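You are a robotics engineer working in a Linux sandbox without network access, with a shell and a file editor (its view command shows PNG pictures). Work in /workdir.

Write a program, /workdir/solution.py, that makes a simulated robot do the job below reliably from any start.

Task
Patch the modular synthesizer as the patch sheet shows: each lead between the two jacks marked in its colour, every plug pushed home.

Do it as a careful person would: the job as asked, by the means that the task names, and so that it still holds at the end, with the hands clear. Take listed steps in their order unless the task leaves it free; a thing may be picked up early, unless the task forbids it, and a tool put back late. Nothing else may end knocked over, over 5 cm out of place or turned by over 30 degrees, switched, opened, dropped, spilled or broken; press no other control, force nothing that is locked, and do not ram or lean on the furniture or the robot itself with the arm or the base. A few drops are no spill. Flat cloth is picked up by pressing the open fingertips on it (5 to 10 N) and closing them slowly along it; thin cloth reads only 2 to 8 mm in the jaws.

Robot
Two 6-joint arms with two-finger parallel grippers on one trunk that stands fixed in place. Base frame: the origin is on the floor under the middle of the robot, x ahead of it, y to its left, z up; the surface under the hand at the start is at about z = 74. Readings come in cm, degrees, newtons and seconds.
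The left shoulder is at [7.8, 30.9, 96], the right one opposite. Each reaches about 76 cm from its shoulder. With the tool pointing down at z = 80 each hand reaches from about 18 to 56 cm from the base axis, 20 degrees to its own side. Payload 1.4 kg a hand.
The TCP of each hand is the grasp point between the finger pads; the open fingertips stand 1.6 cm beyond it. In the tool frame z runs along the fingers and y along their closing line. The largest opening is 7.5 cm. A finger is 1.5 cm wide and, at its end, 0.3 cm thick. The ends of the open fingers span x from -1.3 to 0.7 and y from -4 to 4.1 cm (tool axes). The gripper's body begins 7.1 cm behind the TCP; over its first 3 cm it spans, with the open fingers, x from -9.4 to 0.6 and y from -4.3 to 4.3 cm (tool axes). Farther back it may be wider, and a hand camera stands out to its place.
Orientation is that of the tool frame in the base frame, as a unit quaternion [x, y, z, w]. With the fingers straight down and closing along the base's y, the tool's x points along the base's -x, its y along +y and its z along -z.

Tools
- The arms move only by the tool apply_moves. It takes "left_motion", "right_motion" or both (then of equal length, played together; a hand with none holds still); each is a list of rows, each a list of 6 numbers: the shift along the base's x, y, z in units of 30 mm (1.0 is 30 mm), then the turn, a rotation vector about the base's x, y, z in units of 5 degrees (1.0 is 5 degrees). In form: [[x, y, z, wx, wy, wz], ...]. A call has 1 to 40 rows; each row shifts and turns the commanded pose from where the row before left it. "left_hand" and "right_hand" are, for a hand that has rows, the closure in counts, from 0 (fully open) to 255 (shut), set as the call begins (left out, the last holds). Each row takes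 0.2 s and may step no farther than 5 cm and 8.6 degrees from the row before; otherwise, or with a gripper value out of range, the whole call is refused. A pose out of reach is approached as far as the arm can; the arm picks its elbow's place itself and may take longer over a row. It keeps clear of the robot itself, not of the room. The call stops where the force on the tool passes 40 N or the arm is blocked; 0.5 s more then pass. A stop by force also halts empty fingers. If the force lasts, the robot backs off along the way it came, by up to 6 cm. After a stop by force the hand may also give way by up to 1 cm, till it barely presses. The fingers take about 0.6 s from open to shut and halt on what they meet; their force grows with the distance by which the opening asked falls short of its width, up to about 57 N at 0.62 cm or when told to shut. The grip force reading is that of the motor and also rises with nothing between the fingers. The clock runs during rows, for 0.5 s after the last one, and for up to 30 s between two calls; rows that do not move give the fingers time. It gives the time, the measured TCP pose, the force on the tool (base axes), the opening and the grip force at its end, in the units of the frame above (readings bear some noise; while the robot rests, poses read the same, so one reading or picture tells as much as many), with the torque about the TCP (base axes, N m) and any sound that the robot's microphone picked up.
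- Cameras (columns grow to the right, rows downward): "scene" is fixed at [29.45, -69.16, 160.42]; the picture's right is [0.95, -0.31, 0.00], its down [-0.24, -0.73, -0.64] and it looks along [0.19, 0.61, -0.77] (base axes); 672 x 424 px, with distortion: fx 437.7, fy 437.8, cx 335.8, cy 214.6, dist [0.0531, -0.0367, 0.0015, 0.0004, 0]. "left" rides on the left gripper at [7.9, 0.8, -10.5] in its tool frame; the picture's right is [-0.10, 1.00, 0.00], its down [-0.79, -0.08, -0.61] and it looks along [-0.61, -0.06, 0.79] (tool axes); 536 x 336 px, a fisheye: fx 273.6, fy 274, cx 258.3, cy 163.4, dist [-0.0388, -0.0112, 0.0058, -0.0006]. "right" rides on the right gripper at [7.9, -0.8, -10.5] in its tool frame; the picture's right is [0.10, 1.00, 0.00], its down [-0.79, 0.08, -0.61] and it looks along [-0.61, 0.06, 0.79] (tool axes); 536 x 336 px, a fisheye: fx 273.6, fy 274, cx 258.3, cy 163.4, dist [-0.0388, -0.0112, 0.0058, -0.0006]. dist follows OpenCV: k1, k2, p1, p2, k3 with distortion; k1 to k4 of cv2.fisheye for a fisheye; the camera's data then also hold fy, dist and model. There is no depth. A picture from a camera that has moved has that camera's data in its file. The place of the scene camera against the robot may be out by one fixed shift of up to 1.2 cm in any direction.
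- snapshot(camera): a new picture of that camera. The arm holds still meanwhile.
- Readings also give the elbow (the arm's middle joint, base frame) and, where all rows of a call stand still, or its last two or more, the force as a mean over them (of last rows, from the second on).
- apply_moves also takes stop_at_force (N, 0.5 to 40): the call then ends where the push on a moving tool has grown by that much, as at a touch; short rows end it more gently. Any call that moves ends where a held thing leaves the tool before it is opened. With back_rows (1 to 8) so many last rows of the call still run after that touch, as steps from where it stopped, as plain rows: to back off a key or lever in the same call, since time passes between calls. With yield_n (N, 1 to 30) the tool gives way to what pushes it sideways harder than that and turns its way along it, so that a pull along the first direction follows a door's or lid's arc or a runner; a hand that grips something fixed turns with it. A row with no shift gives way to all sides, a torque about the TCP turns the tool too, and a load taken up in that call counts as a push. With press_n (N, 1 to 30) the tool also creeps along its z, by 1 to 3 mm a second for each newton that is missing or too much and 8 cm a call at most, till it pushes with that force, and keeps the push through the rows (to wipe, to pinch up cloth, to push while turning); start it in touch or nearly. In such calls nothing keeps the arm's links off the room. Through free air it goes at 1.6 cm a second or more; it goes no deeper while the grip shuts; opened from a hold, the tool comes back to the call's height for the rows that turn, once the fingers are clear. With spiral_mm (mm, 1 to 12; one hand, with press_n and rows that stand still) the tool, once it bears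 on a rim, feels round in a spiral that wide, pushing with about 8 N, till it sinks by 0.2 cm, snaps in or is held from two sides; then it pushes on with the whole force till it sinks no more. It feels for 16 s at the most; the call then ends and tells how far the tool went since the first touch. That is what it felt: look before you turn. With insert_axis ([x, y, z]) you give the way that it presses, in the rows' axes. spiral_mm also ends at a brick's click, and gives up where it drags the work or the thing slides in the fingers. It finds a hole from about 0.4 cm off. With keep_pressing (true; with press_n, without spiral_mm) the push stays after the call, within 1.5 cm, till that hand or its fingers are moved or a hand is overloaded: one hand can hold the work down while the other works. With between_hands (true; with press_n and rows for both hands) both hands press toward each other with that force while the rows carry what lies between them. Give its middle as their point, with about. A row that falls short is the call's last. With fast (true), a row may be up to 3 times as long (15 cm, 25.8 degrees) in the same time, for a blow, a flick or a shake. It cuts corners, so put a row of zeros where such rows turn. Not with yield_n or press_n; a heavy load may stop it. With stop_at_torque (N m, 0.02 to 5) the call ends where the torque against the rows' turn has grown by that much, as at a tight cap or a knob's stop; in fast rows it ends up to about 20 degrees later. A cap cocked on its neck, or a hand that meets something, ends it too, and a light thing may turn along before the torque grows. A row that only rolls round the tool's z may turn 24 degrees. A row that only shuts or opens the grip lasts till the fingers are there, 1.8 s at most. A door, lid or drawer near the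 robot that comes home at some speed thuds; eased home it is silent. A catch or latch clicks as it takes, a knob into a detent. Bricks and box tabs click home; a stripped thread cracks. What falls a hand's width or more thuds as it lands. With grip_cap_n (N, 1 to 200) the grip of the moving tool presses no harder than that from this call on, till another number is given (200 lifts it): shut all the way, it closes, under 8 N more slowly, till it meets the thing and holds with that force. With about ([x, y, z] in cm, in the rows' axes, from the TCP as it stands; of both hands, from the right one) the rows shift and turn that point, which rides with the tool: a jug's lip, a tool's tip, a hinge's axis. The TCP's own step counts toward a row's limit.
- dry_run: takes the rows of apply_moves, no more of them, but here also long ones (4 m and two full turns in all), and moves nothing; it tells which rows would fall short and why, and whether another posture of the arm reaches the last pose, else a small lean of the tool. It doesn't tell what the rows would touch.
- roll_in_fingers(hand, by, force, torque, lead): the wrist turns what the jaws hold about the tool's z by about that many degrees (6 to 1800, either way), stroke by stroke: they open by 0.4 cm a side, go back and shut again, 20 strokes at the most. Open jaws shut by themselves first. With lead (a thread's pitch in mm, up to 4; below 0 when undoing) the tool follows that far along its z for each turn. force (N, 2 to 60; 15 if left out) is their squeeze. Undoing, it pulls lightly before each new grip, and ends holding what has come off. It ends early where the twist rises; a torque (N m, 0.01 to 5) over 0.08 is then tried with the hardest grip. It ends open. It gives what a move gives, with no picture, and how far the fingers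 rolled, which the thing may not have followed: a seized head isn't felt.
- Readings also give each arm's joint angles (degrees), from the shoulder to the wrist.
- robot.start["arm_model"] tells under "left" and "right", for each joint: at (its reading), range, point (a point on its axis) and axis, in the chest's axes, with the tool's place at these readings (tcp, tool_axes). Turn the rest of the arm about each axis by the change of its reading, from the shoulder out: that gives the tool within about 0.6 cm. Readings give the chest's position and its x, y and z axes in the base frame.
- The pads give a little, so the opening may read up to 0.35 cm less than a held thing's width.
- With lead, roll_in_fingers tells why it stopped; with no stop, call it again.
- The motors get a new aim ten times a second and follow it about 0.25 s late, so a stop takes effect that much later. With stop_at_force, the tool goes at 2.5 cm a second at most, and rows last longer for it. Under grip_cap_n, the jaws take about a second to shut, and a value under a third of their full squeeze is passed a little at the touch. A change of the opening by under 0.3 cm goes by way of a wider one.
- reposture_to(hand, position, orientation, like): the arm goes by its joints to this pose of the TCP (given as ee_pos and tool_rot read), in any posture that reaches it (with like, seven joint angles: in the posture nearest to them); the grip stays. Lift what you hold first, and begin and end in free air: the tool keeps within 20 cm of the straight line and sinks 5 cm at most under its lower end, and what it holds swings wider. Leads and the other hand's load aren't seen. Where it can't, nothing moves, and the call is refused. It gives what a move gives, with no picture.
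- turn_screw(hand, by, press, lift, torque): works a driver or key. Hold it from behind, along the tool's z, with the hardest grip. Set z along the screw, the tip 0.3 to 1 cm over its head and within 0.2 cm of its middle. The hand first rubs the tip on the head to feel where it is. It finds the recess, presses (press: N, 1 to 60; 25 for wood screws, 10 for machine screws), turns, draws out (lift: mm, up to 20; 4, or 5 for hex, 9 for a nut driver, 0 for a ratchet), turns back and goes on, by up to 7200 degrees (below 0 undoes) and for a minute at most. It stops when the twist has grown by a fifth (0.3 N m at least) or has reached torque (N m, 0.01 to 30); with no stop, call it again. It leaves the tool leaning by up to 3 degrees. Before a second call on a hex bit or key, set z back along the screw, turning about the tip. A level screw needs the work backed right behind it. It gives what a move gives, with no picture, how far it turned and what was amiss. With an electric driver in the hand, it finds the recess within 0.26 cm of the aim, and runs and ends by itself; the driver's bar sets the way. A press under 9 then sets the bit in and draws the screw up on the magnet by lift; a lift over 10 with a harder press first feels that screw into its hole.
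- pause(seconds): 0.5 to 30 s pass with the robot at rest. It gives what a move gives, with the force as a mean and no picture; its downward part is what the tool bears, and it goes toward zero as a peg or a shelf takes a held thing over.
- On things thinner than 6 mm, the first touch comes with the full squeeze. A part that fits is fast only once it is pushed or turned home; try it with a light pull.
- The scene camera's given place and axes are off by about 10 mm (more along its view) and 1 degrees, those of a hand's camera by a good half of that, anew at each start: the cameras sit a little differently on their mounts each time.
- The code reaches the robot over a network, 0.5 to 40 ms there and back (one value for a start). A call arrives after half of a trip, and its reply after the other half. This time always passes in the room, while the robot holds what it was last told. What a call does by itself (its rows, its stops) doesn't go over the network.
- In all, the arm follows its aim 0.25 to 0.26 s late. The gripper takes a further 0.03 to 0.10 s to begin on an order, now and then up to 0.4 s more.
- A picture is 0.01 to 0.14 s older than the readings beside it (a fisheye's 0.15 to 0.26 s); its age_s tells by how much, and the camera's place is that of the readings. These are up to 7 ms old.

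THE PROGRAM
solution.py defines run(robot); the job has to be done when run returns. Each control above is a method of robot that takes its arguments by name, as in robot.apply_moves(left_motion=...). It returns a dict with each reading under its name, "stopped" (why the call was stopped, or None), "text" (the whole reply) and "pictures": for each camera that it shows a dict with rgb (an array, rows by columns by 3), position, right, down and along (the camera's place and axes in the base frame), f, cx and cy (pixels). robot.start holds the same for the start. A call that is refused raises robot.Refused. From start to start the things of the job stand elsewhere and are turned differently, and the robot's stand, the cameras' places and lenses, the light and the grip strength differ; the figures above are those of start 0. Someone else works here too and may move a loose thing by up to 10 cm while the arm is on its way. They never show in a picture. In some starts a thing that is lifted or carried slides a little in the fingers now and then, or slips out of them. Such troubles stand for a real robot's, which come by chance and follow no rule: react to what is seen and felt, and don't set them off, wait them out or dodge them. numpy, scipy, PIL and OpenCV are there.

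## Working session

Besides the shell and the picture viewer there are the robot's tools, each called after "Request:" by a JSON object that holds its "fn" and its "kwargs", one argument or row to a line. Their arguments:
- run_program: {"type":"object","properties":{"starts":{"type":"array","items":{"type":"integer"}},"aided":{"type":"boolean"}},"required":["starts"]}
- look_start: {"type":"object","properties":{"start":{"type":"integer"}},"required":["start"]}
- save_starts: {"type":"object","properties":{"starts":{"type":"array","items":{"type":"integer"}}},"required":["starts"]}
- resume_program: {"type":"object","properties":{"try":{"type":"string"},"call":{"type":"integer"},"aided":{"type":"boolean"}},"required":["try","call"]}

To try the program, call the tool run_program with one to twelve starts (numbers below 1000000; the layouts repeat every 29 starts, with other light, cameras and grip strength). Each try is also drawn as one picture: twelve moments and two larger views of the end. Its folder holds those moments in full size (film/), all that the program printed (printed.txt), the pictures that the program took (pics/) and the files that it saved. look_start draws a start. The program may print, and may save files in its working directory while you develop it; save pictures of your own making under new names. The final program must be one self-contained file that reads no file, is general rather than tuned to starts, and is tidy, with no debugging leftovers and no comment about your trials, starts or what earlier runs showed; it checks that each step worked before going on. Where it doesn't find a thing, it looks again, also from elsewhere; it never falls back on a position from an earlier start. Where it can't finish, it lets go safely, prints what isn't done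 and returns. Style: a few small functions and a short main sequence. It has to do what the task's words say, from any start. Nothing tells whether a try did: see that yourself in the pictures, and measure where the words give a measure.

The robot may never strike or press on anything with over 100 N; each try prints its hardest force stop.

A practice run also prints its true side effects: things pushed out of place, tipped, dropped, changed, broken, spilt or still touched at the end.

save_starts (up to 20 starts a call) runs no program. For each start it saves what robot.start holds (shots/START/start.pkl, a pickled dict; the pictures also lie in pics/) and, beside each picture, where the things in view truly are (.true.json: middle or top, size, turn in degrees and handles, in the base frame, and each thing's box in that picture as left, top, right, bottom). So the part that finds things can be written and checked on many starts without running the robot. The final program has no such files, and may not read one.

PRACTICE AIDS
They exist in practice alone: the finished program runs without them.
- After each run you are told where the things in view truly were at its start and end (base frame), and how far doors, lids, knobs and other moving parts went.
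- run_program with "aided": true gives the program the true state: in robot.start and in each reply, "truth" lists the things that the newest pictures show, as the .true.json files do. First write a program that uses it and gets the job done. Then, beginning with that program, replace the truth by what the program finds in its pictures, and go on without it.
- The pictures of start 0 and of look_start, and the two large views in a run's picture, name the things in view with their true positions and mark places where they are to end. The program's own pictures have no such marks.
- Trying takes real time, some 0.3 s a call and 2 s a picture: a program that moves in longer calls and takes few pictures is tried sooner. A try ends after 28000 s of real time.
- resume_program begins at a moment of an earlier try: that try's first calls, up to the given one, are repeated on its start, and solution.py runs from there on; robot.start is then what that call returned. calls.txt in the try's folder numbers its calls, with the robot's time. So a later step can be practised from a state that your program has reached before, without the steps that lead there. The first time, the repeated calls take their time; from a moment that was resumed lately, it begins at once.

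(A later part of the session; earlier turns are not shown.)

View /workdir/tmp/ends.png

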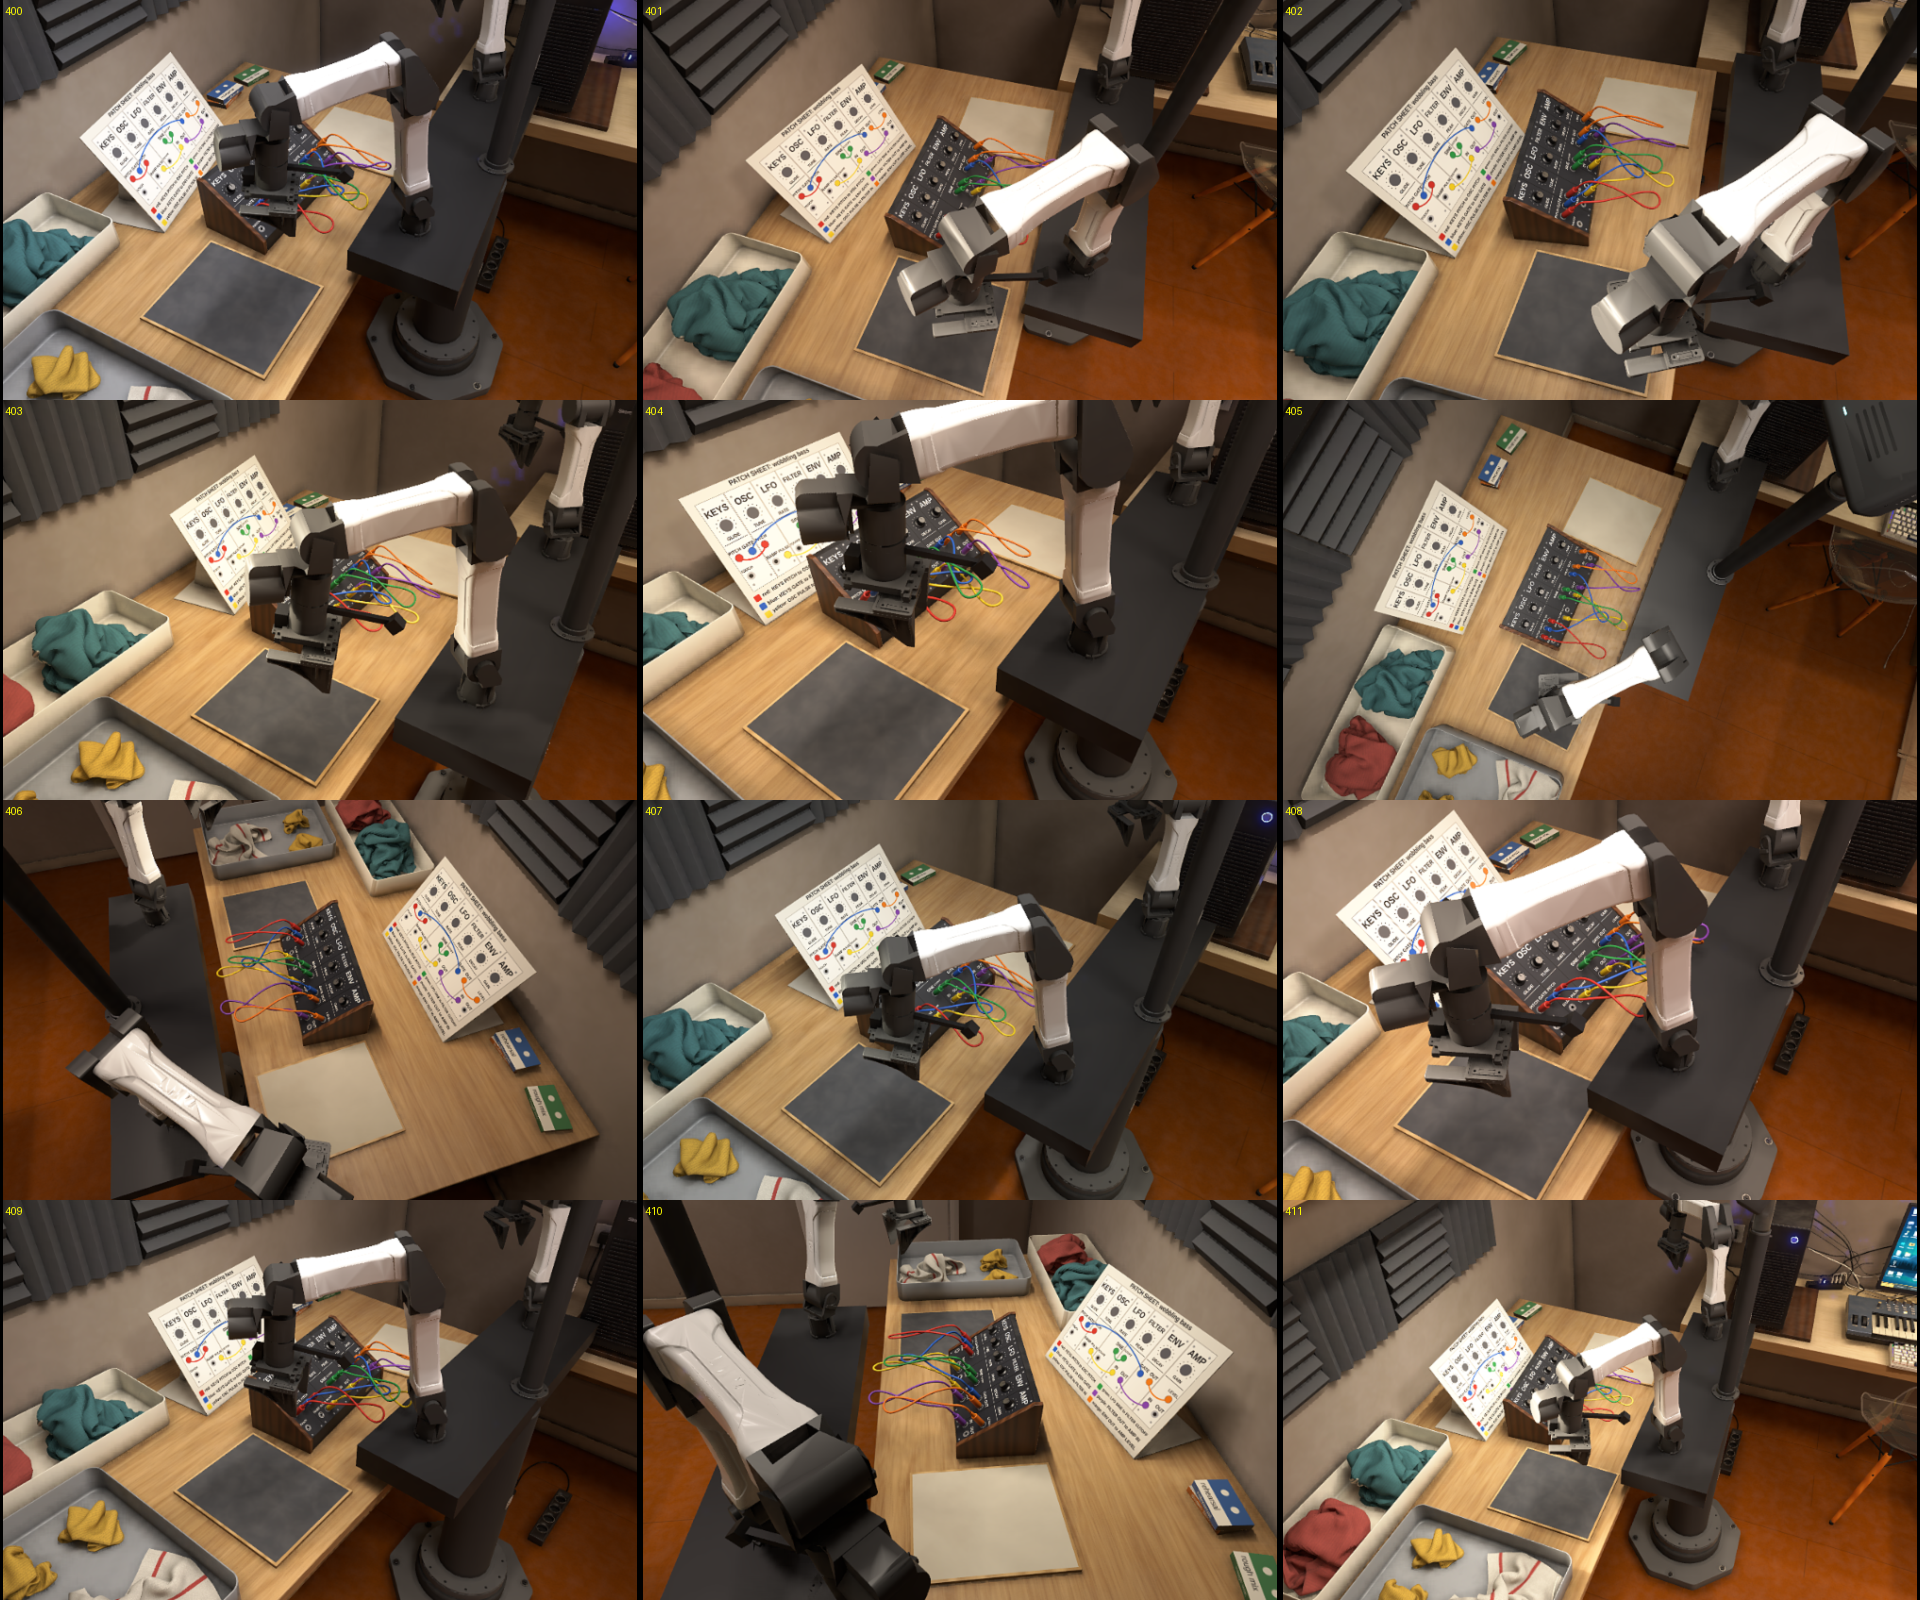

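```bash
cd /workdir && sed -n 1,480p solution.py
```

```text
"""Patch a modular synthesizer as its patch sheet shows. Lengths are in cm, angles in degrees.

Poses are 4 x 4 frames. A board (the panel or the sheet) has x along its rows of jacks, y up its
slope and z out of its face. A plug has its origin in the middle of the barrel's rear face, x toward
the tip and z toward the hand.
"""
from collections import namedtuple
from contextlib import suppress
from itertools import product

import cv2
import numpy as np
from numpy.linalg import inv, norm
from scipy.ndimage import map_coordinates
from scipy.optimize import lsq_linear
from scipy.spatial.transform import Rotation

# The instrument
MODULE = 5.8
JACKS = np.array([((column - 5.5) * MODULE / 2, y, 0) for y, columns in
                  ((0, (0, 2, 3, 4, 6, 7, 10, 11)), (4.6, (0, 1, 2, 5, 6, 8, 9, 11))) for column in columns])
KNOBS = np.array([((module - 2.5) * MODULE, 11.9, 0) for module in range(6)])
SCREWS = np.array([(x + side, y, 0) for x in KNOBS[:, 0] for side in (-2, 2) for y in (-2, 16.8)])
PANEL_SLOPE, PANEL_HEIGHT, CASE_HALF_WIDTH = 35, 80.0, 18.8
SHEET_SLOPE, SHEET_HEIGHT, SHEET_SCALE = 60, 83.5, np.array([1.12, 0.97, 1])
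TABLE, MAT, MAT_EDGE = 74.0, 74.9, 21

# The leads: a plug's radius, how far its boot, coloured barrel and tip reach along it, how deep the tip goes in,
# and how far a loop stands out from its jacks
RADIUS, BOOT, BARREL, TIP, HOME, LOOP = 0.7, -1.2, 3.05, 6.6, 3.1, 24
HUES = {"red": (3, 11), "orange": (24, 10), "yellow": (52, 15),
        "green": (122, 32), "blue": (221, 22), "purple": (288, 28)}

# The arms: which readings are real joints, by how much friction makes each trail its aim, and N m per radian
JOINTS = [0, 1, 3, 4, 5, 6]
DRAG = np.array([0.3, 1.15, 0.85, 0.65, 0.55, 0.6])
STIFFNESS = np.array([80, 80, 80, 15, 12, 10])
ELBOW_RANGE = 24, 167  # a straighter arm follows its rows badly, and one folded further comes too near the robot

# The plate that the arms stand on
PLATE_EDGE, PLATE_TOP = 16, 86


class Trouble(Exception):
    """A step did not work."""


class Stopped(Trouble):
    """An arm did not get to the end of its move."""


class Lost(Trouble):
    """A plug is nowhere to be seen."""


class Hopeless(Exception):
    """The job cannot go on."""


# ---------------------------------------------------------------- frames

def frame(rotation, origin=(0, 0, 0)):
    pose = np.eye(4)
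    pose[:3, :3], pose[:3, 3] = rotation, origin
    return pose


def shift(x, y, z):
    return frame(np.eye(3), (x, y, z))


def turn(x, y, z):
    """The frame turned by a rotation vector."""
    return frame(cv2.Rodrigues(np.radians([x, y, z]))[0])


def rotation_vector(pose):
    return Rotation.from_matrix(pose[:3, :3]).as_rotvec(degrees=True)


def apply(pose, points):
    return np.asarray(points, float) @ pose[:3, :3].T + pose[:3, 3]


def tool_at(point, pitch, yaw=0):
    """The tool at a point, its fingers leaning forward from straight down by the pitch."""
    return shift(*point) @ turn(0, 0, yaw) @ turn(0, 180 - pitch, 0)


def board_at(point, slope, yaw):
    return shift(*point) @ turn(0, 0, yaw - 90) @ turn(slope, 0, 0)


def at_height(pose, z):
    return shift(0, 0, z - pose[2, 3]) @ pose


def distance(pose, other):
    return norm((pose - other)[:3, 3])


def heading(direction):
    return np.degrees(np.arctan2(direction[1], direction[0]))


def ramp(value, start, end):
    return np.clip((value - start) / (end - start), 0, 1)


def nudge(change):
    """The frame for three shifts and three turns."""
    return shift(*change[:3]) @ turn(*change[3:])


def difference(pose, expected):
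    """The three shifts and three turns that lead from an expected pose to a pose."""
    between = inv(expected) @ pose
    return np.r_[between[:3, 3], rotation_vector(between)]


def straight(start, end, count):
    """Poses in even steps from one pose to another."""
    return [start @ nudge(step / count * difference(end, start)) for step in range(1, count + 1)]


def spread(*deviations):
    """The covariance of quantities with these standard deviations."""
    return np.diag(np.square(deviations))


def linearise(function, at):
    value = function(at)
    return value, np.transpose([(function(at + step) - value) * 1000 for step in np.eye(len(at)) / 1000])


def adjust(pose, misfit, expected, doubt):
    """Make a pose's misfit least, heedless of outliers, given where it is expected and with what covariance.

    Gives the pose and its covariance.
    """
    for _ in range(5):
        miss, slope = linearise(lambda change: misfit(pose @ nudge(change)), np.zeros(6))
        weighted = slope.T / (1 + miss ** 2)
        covariance = inv(weighted @ slope + inv(doubt))
        pose = pose @ nudge(-covariance @ (weighted @ miss + inv(doubt) @ difference(pose, expected)))
    return pose, covariance


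# ---------------------------------------------------------------- pictures

class View:
    """A picture from a hand's fisheye camera, with the camera's pose."""

    def __init__(self, picture, pose):
        self.rgb = np.asarray(picture["rgb"], np.float32)
        self.pose = pose
        self.focal = np.array([picture["f"], picture["fy"]])
        self.centre = np.array([picture["cx"], picture["cy"]])
        self.lens = np.r_[np.asarray(picture["dist"])[::-1], 1]

    @property
    def eye(self):
        return self.pose[:3, 3]

    def project(self, points):
        local = (points - self.eye) @ self.pose[:3, :3]
        off = np.hypot(local[..., 0], local[..., 1]) + 1e-9
        angle = np.arctan2(off, local[..., 2])
        scale = angle * np.polyval(self.lens, angle ** 2) / off
        return local[..., :2] * scale[..., None] * self.focal + self.centre

    def rays(self, pixels):
        flat = (np.asarray(pixels, float) - self.centre) / self.focal
        angle = off = norm(flat, axis=-1, keepdims=True) + 1e-9
        for _ in range(8):
            angle = off / np.polyval(self.lens, angle ** 2)
        return np.concatenate([flat / off * np.sin(angle), np.cos(angle)], -1) @ self.pose[:3, :3].T

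    def gaps(self, points, edges, normals):
        """By how many pixels points lie outside their edges."""
        return ((self.project(points) - edges) * normals).sum(1)

    def rectify(self, board, step, margin=0):
        """The picture redrawn on the plane of a board."""
        pixels = self.project(apply(board, board_grid(step, margin))).astype(np.float32)
        return cv2.remap(self.rgb, pixels, None, cv2.INTER_CUBIC)

    def tint(self, colour, slack=0, pale=False):
        """How surely (0 to 1) each pixel has a lead's hue, give or take the slack.

        Wood is as warm as some leads, so pale pixels such as highlights count only if asked.
        """
        hue, saturation, value = cv2.split(cv2.cvtColor(self.rgb, cv2.COLOR_RGB2HSV))
        middle, width = HUES[colour]
        off = np.abs((hue - middle + 180) % 360 - 180) - slack
        least = np.interp(hue, [0, 12, 27, 60, 80, 330, 360], [0.5, 0.55, 0.68, 0.4, 0.27, 0.27, 0.5]) * (0.6 if pale else 1)
        return (ramp(off, width + 2, width - 2) * ramp(saturation, least - 0.04, least + 0.04)
                * ramp(saturation * value, 12, 24)).astype(np.float32)


def sample(image, pixels):
    if image.ndim == 3:
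        return np.stack([sample(channel, pixels) for channel in cv2.split(image)], -1)
    return map_coordinates(image, [pixels[..., 1], pixels[..., 0]], order=1)


def peak_offset(before, at, after):
    return np.clip(0.5 * (before - after) / np.minimum(before - 2 * at + after, -1e-9), -1, 1)


def find_edges(image, pixels, normals, reach, tint=None):
    """The steepest fall (in a colour picture: change) along each normal, and its size.

    With a tint, an edge counts for more where the tint ends at it.
    """
    steps = np.arange(-reach - 0.75, reach + 0.8, 0.25)
    profile = sample(image, pixels[:, None] + steps[:, None] * normals[:, None])
    fall = profile[:, :-6] - profile[:, 6:]
    fall = cv2.GaussianBlur(norm(fall, axis=-1) if image.ndim == 3 else fall, (0, 1), 2)
    favour = 1
    if tint is not None:
        inner, outer = (sample(tint, pixels[:, None] + (steps[3:-3, None] + side) * normals[:, None]) for side in (-2, 2.5))
        favour = (0.3 + inner) * (1.25 - outer)
    peaks = fall >= cv2.dilate(fall, np.ones((1, 3)))
    best = np.clip((fall * favour * peaks).argmax(1), 1, fall.shape[1] - 2)
    before, at, after = (fall[np.arange(len(best)), best + k] for k in (-1, 0, 1))
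    found = steps[best + 3] + 0.25 * peak_offset(before, at, after)
    return pixels + found[:, None] * normals, np.where((at >= before) & (at >= after), at, 0)


def normals_of(tangents):
    return np.c_[tangents[:, 1], -tangents[:, 0]] / (norm(tangents, axis=1, keepdims=True) + 1e-12)


# ---------------------------------------------------------------- the camera on the hand

def finger_outline():
    """Points on the outline of the open fingers, and the outline's direction at them (tool axes)."""
    z = np.linspace(-3.5, 1.3, 16)
    back = np.c_[np.full(16, 0.7), 3.75 + np.interp(z, [-4, -2, 0, 1.6], [1.97, 1.09, 0.52, 0.29]), z]
    end = np.linspace((0.7, 3.97, 1.6), (0.7, 3.82, 1.6), 5)
    sole = np.linspace((0.45, 3.75, 1.6), (0, 3.75, 1.6), 4)
    z = np.linspace(1.3, -2, 14)
    front = np.c_[np.interp(z, [-2, 0, 1.6], [-3, -1.8, -0.41]), np.full(14, 3.75), z]
    parts = [(part * (1, side, 1), side) for side in (-1, 1) for part in (back, end, sole, front)]
    return (np.vstack([part for part, _ in parts]),
            np.vstack([-side * np.gradient(part, axis=0) for part, side in parts]))


def fit_mount(pictures, nominal):
    """The camera's true pose on the hand, from the open fingers in its pictures; None if unclear."""
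    view = View(pictures[0], nominal)
    darkness = 255 - np.max([np.mean(picture["rgb"], axis=2) for picture in pictures], axis=0).astype(np.float32)
    points, along = finger_outline()
    normals = normals_of(view.project(points + 0.01 * along) - view.project(points))
    shifts = np.mgrid[-2.4:2.5:0.15, -2.4:2.5:0.15, -2.4:2.5:0.15].reshape(3, -1).T
    pixels, soft = view.project(points + shifts[:, None]), cv2.GaussianBlur(darkness, (0, 0), 1)
    contrast = sample(soft, pixels - 1.5 * normals) - sample(soft, pixels + 1.5 * normals)
    hand = shift(*shifts[np.sqrt(np.maximum(contrast, 0)).sum(1).argmax()])
    for reach in (4, 2.5, 2):
        edges, contrast = find_edges(darkness, view.project(apply(hand, points)), normals, reach)
        hand, _ = adjust(hand, lambda pose: 2 * ramp(contrast, 2, 10) * view.gaps(apply(pose, points), edges, normals),
                         np.eye(4), spread(2, 2, 2, 0.3, 0.3, 0.3))
    good = (contrast > 9) & (np.abs(view.gaps(apply(hand, points), edges, normals)) < 0.8)
    return inv(hand) @ nominal if good.reshape(2, -1).mean(1).min() > 0.6 else None


# ---------------------------------------------------------------- the panel and the sheet

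def board_grid(step, margin=0):
    x, y = np.meshgrid(np.arange(-21 - margin, 21.001 + margin, step), np.arange(-4 - margin, 19.001 + margin, step))
    return np.stack([x, y, 0 * x], -1)


class Board:
    """A flat face known by its marks: groups of (places, half the size of a mark, its discs' radius and brightness)."""

    def __init__(self, slope, height, *groups):
        self.slope, self.height = slope, height
        image = np.zeros(board_grid(0.05).shape[:2], np.float32)
        for places, _, discs in groups:
            for (x, y, _), (radius, brightness) in product(places, discs):
                cv2.circle(image, (round((x + 21) * 320), round((y + 4) * 320)), round(radius * 320), brightness, -1, shift=4)
        self.looks = {step: cv2.GaussianBlur(image, (0, 0), np.hypot(1.8, 6 * step))[::round(step * 20), ::round(step * 20)]
                      for step in (0.05, 0.1)}
        self.marks = np.vstack([np.c_[places[:, :2].round(1), np.full(len(places), half)] for places, half, _ in groups])

    @staticmethod
    def patch(image, mark, step, margin=0):
        x, y, half = mark
        left, top, size = round((x + 21 - half) / step), round((y + 4 - half) / step), round(2 * (half + margin) / step) + 1
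        return image[top:top + size, left:left + size]

    def match(self, view, pose, step, reach):
        """For each mark, how well its look matches at each shift within the reach."""
        image = view.rectify(pose, step, reach).min(2)
        return [cv2.matchTemplate(self.patch(image, mark, step, reach), self.patch(self.looks[step], mark, step),
                                  cv2.TM_CCOEFF_NORMED) for mark in self.marks]

    def fit(self, view, expected, reach):
        """Refine a pose that is off by up to the reach. Gives how many marks fit, the pose and its covariance."""
        votes = sum(cv2.dilate(np.maximum(score - 0.5, 0), np.ones((7, 7))) for score in self.match(view, expected, 0.1, reach))
        y, x = np.unravel_index(cv2.GaussianBlur(votes, (0, 0), 2).argmax(), votes.shape)
        board = expected @ shift(x * 0.1 - reach, y * 0.1 - reach, 0)
        for step, reach, scale in ((0.1, 0.8, 3), (0.1, 0.5, 1), (0.05, 0.25, 0.3)):
            points, seen = [], []
            for (u, v, _), score in zip(self.marks, self.match(view, board, step, reach)):
                y, x = np.unravel_index(score.argmax(), score.shape)
                if score[y, x] > 0.7 and 0 < min(x, y) and max(x, y) < len(score) - 1:
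                    points.append((u, v, 0))
                    seen.append((u + (x + peak_offset(*score[y, x - 1:x + 2])) * step - reach,
                                 v + (y + peak_offset(*score[y - 1:y + 2, x])) * step - reach, 0))
            if len(points) < 8:
                return 0, board, None
            pixels = view.project(apply(board, seen))
            board, doubt = adjust(board, lambda pose: (view.project(apply(pose, points)) - pixels).ravel() / scale,
                                  expected, spread(5, 5, 5, 6, 6, 6))
        return int((norm(view.project(apply(board, points)) - pixels, axis=1) < 0.7).sum()), board, doubt

    def best_fit(self, view, guesses, reach):
        return max((self.fit(view, guess, reach) for guess in guesses), key=lambda fit: fit[0])

    def search(self, view):
        """Find the board anywhere on the table by its jacks, and fit it."""
        spots = np.zeros(view.rgb.shape[:2], np.float32)
        for size in (9, 11, 13, 17, 21, 27):
            padded = np.pad(view.rgb.min(2), size // 2, mode="edge")
            pattern = cv2.resize(self.patch(self.looks[0.05], self.marks[0], 0.05), (size, size), interpolation=cv2.INTER_AREA)
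            spots = np.maximum(spots, cv2.matchTemplate(padded, pattern, cv2.TM_CCOEFF_NORMED))
        spots = cv2.GaussianBlur(cv2.dilate(ramp(spots, 0.55, 0.8), np.ones((5, 5))), (0, 0), 2)
        places = np.mgrid[20:95:0.8, -50:60:0.8, self.height:self.height + 1].reshape(3, -1).T
        guesses = []
        for yaw in range(-32, 33, 4):
            offsets = apply(board_at((0, 0, 0), self.slope, yaw), self.marks[:len(JACKS)] * (1, 1, 0))
            score = sample(spots, view.project(places[:, None] + offsets)).sum(1)
            guesses.append((score.max(), board_at(places[score.argmax()], self.slope, yaw)))
        guesses.sort(key=lambda guess: -guess[0])
        return self.best_fit(view, [pose for _, pose in guesses[:4]], 3)


PANEL = Board(PANEL_SLOPE, PANEL_HEIGHT, (JACKS, 1.1, [(0.85, 1), (0.4, -0.2)]), (SCREWS, 0.5, [(0.22, 1)]))
SHEET = Board(SHEET_SLOPE, SHEET_HEIGHT, (JACKS * SHEET_SCALE, 1.2, [(0.7, -1)]), (KNOBS * SHEET_SCALE, 1.9, [(1.3, -1)]))


def read_sheet(view):
    """The two jacks that the sheet marks in each colour; None unless every jack on it is plain to see."""
    count, sheet, _ = SHEET.search(view)
    ring = np.array([(np.cos(angle), np.sin(angle), 0) for angle in np.arange(0, 6.2, np.pi / 6)])
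    around, inside = (sample(view.rgb, view.project(apply(sheet, (JACKS * SHEET_SCALE)[:, None] + radius * ring))) for radius in (1.4, 0.35))
    paper = np.percentile(around, 75, axis=(0, 1)) + 1
    hue, saturation, value = cv2.cvtColor(np.float32([inside.mean(1) / paper]), cv2.COLOR_RGB2HSV)[0].T
    if count < 12 or np.median(around / paper, axis=(1, 2)).min() < 0.6:
        return None
    marked = {}
    for jack in np.flatnonzero(saturation * value > 0.2):
        marked.setdefault(min(HUES, key=lambda colour: abs((hue[jack] - HUES[colour][0] + 180) % 360 - 180)), []).append(jack)
    return marked if marked and all(len(jacks) == 2 for jacks in marked.values()) else None


# ---------------------------------------------------------------- the plugs

SURE, LIKELY = 0.87, 0.66  # scores of a spotted plug
Fit = namedtuple("Fit", "pose doubt share closeness")


def tilt_of(plug):
    """By how much a plug points downward."""
    return -np.degrees(np.arcsin(plug[2, 0]))


def off_mat(plug):
    return plug[2, 3] < MAT + 0.3


def lying(plug):
    """A plug's frame without roll. It is level unless the plug's lead clearly holds its rear up."""
    return shift(*plug[:3, 3]) @ turn(0, 0, heading(plug[:, 0])) @ turn(0, max(tilt_of(plug) - 4, 0), 0)


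def plug_pattern(angle, step):
    """Weights that add up to 1 on a barrel lying at this heading, and to less on any other shape."""
    x, y = np.meshgrid(*[np.arange(-3, 3.001, step)] * 2)
    along, across = apply(turn(0, 0, -angle), np.stack([x, y, 0 * x], -1)).transpose(2, 0, 1)[:2]
    across = np.abs(across)
    parts = ((1.0, (np.abs(along) < 1.4) & (across < 0.55)), (0.3, (np.abs(along + 2.3) < 0.5) & (across < 0.2)),
             (-1.0, (np.abs(along) < 2.4) & (np.abs(across - 1.3) < 0.3)), (-0.6, (np.abs(along - 2.5) < 0.5) & (across < 0.8)))
    return sum(weight * part / part.sum() for weight, part in parts).astype(np.float32) / 1.3


def spot_plugs(view, colour, panel, step=0.15):
    """The score and pose of the plugs of a colour that lie flat in a view, off the synthesizer."""
    x, y = np.meshgrid(np.arange(-30, 22, step) + panel[0, 3], np.arange(-32, 32, step) + view.eye[1])
    places = np.stack([x, y, 0 * x + MAT + RADIUS], -1)
    flat = cv2.remap(view.tint(colour), view.project(places).astype(np.float32), None, cv2.INTER_LINEAR)
    eye, ends = apply(inv(panel), view.eye), apply(inv(panel), places)
    crossing = eye + (ends - eye) * (eye[2] / (eye[2] - ends[..., 2:]))
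    hidden = (np.abs(crossing[..., 0]) < CASE_HALF_WIDTH + 0.5) & (np.maximum(crossing[..., 1], ends[..., 1] + 3) > -3)
    angles = np.arange(-180, 180, 10)
    scores = np.array([cv2.filter2D(flat, -1, plug_pattern(angle, step)) for angle in angles])
    best, plugs = scores.max(0) * ~hidden * (np.abs(ends[..., 0]) < 56), []
    while best.max() > 0.5 and len(plugs) < 6:
        row, column = np.unravel_index(best.argmax(), best.shape)
        middle = places[row, column]
        plug = shift(*middle) @ turn(0, 0, angles[scores[:, row, column].argmax()]) @ shift(-BARREL / 2, 0, 0)
        drop = (MAT - TABLE) * ramp(abs(ends[row, column, 0]), MAT_EDGE + 0.8, MAT_EDGE - 0.4)
        grounded = shift(*drop * (middle - view.eye) / (view.eye - middle)[2]) @ plug
        fit = fit_plug(view, colour, grounded, spread(0.7, 0.7, 0.05, 0.5, 0.5, 8), 0.5)
        plugs.append((0.3 * best.max() + 0.7 * fit.share, lying(fit.pose) if fit.share > 0.6 else grounded))
        cv2.line(best, *(np.int32((apply(plug, (x, 0, 0)) - places[0, 0])[:2] / step).tolist() for x in (-1.5, 4.5)), 0, round(2.4 / step))
    return plugs


def barrel_outline(view, plug):
    """Points of the barrel (plug axes) that make its outline in a view, and the outline's direction."""
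    eye = apply(inv(plug), view.eye)
    facing, limb = np.arctan2(eye[2], eye[1]), np.arccos(min(RADIUS / norm(eye[1:]), 1))
    rear = 2 * np.pi - limb if eye[0] < 0 else -limb
    parts = [np.linspace(start, end, count + 2)[1:-1] for start, end, count in (
        ((0, -limb), (BARREL, -limb), 9), ((BARREL, -limb), (BARREL, limb), 13),
        ((BARREL, limb), (0, limb), 9), ((0, limb), (0, rear), 15))]
    parts = [np.c_[x, RADIUS * np.cos(facing + angle), RADIUS * np.sin(facing + angle)] for x, angle in map(np.transpose, parts)]
    return np.vstack(parts), np.vstack([np.gradient(part, axis=0) for part in parts])


def centre_plug(view, tint, plug, reach):
    """Shift a plug across the line of sight, by up to the reach, onto the best patch of its colour."""
    outline = view.project(apply(plug, barrel_outline(view, plug)[0]))
    middle = apply(plug, (BARREL / 2, 0, 0))
    pixel, size = view.project(middle), view.focal[0] / norm(middle - view.eye)
    half, reach = int(np.abs(outline - pixel).max() + 0.6 * size), int(reach * size) + 1
    inside = cv2.fillConvexPoly(np.zeros((2 * half + 1,) * 2, np.uint8), cv2.convexHull(np.int32(outline - pixel + half + 0.5)), 1)
    gap = cv2.distanceTransform(1 - inside, cv2.DIST_L2, 3)
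    around = (gap > 1) & (gap < 0.4 * size)
    patch = cv2.getRectSubPix(tint, (2 * (half + reach) + 1,) * 2, pixel.tolist())
    score = cv2.matchTemplate(patch, np.float32(inside / inside.sum() - around / around.sum()), cv2.TM_CCORR)
    score -= 0.1 * ((np.indices(score.shape) - reach) ** 2).sum(0) / reach ** 2
    found = pixel + np.array(np.unravel_index(score.argmax(), score.shape))[::-1] - reach
    return shift(*view.eye + view.rays(found) * norm(middle - view.eye) - middle) @ plug, score.max()


def behind_fingers(view, points, tool, opening):
    """Which points the fingers hide in a view."""
    rays = points[:, None] + np.linspace(0, 0.5, 40)[:, None] * (view.eye - points[:, None])
    x, y, z = np.moveaxis(apply(inv(tool), rays), -1, 0)
    within = np.abs(np.abs(y) - opening / 2 - 0.3) < 0.3 + 0.15 * ramp(norm(rays - points[:, None], axis=2), 0, 1)
    return (within & (x < 0.85) & (z < 1.75) & (z < x + 2.2)).any(1)


def fit_plug(view, colour, expected, doubt, reach, arm=None, pale=False):
    """Fit a plug's pose to its outline. The share is the part of the visible outline that fits; the closeness ranks rival fits.

    Blur changes the outline's size, so that counts fully only close by, in an arm's fingers.
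    """
    image, tint = view.rgb - 0.7 * view.rgb.mean(2, keepdims=True), view.tint(colour, 4, pale)
    plug, score = centre_plug(view, tint, expected, reach)

    def gaps(pose):
        """How far the outline lies outside the edges, apart from its excess all round, and that excess."""
        pixels = view.gaps(apply(pose, points), edges, normals)
        excess = 0 if arm else 0.9 * np.average(pixels, weights=weight ** 2 + 1e-6)
        return pixels - excess, np.clip(excess, -1.5, 1.5)

    excess = 0
    for reach in (4, 3, 2, 1.5):
        points, along = barrel_outline(view, plug)
        pixels = view.project(apply(plug, points))
        normals = normals_of(view.project(apply(plug, points + 0.01 * along)) - pixels)
        normals *= np.sign(((pixels - pixels.mean(0)) * normals).sum())
        edges, contrast = find_edges(image, pixels - excess * normals, normals, reach, tint)
        boot = view.project(apply(plug, np.linspace((-0.3, 0, 0), (BOOT - 0.5, 0, 0), 12)))
        size = view.focal[0] / norm(plug[:3, 3] - view.eye)
        free = (points[:, 0] > 0) | (norm(pixels[:, None] - boot, axis=2).min(1) > 0.45 * size)
        if arm:
            free &= ~behind_fingers(view, apply(plug, points), arm.pose, arm.width)
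        length = norm(view.project(apply(plug, points + along)) - pixels, axis=1)
        visible = ramp(length, 0, 2) * free
        weight = ramp(contrast, 2, 8) * np.sqrt(visible) * 4 / reach
        plug, covariance = adjust(plug, lambda pose: weight * gaps(pose)[0], expected, doubt)
        miss, excess = gaps(plug)
    found = (contrast > 5) & (score > 0.2)
```

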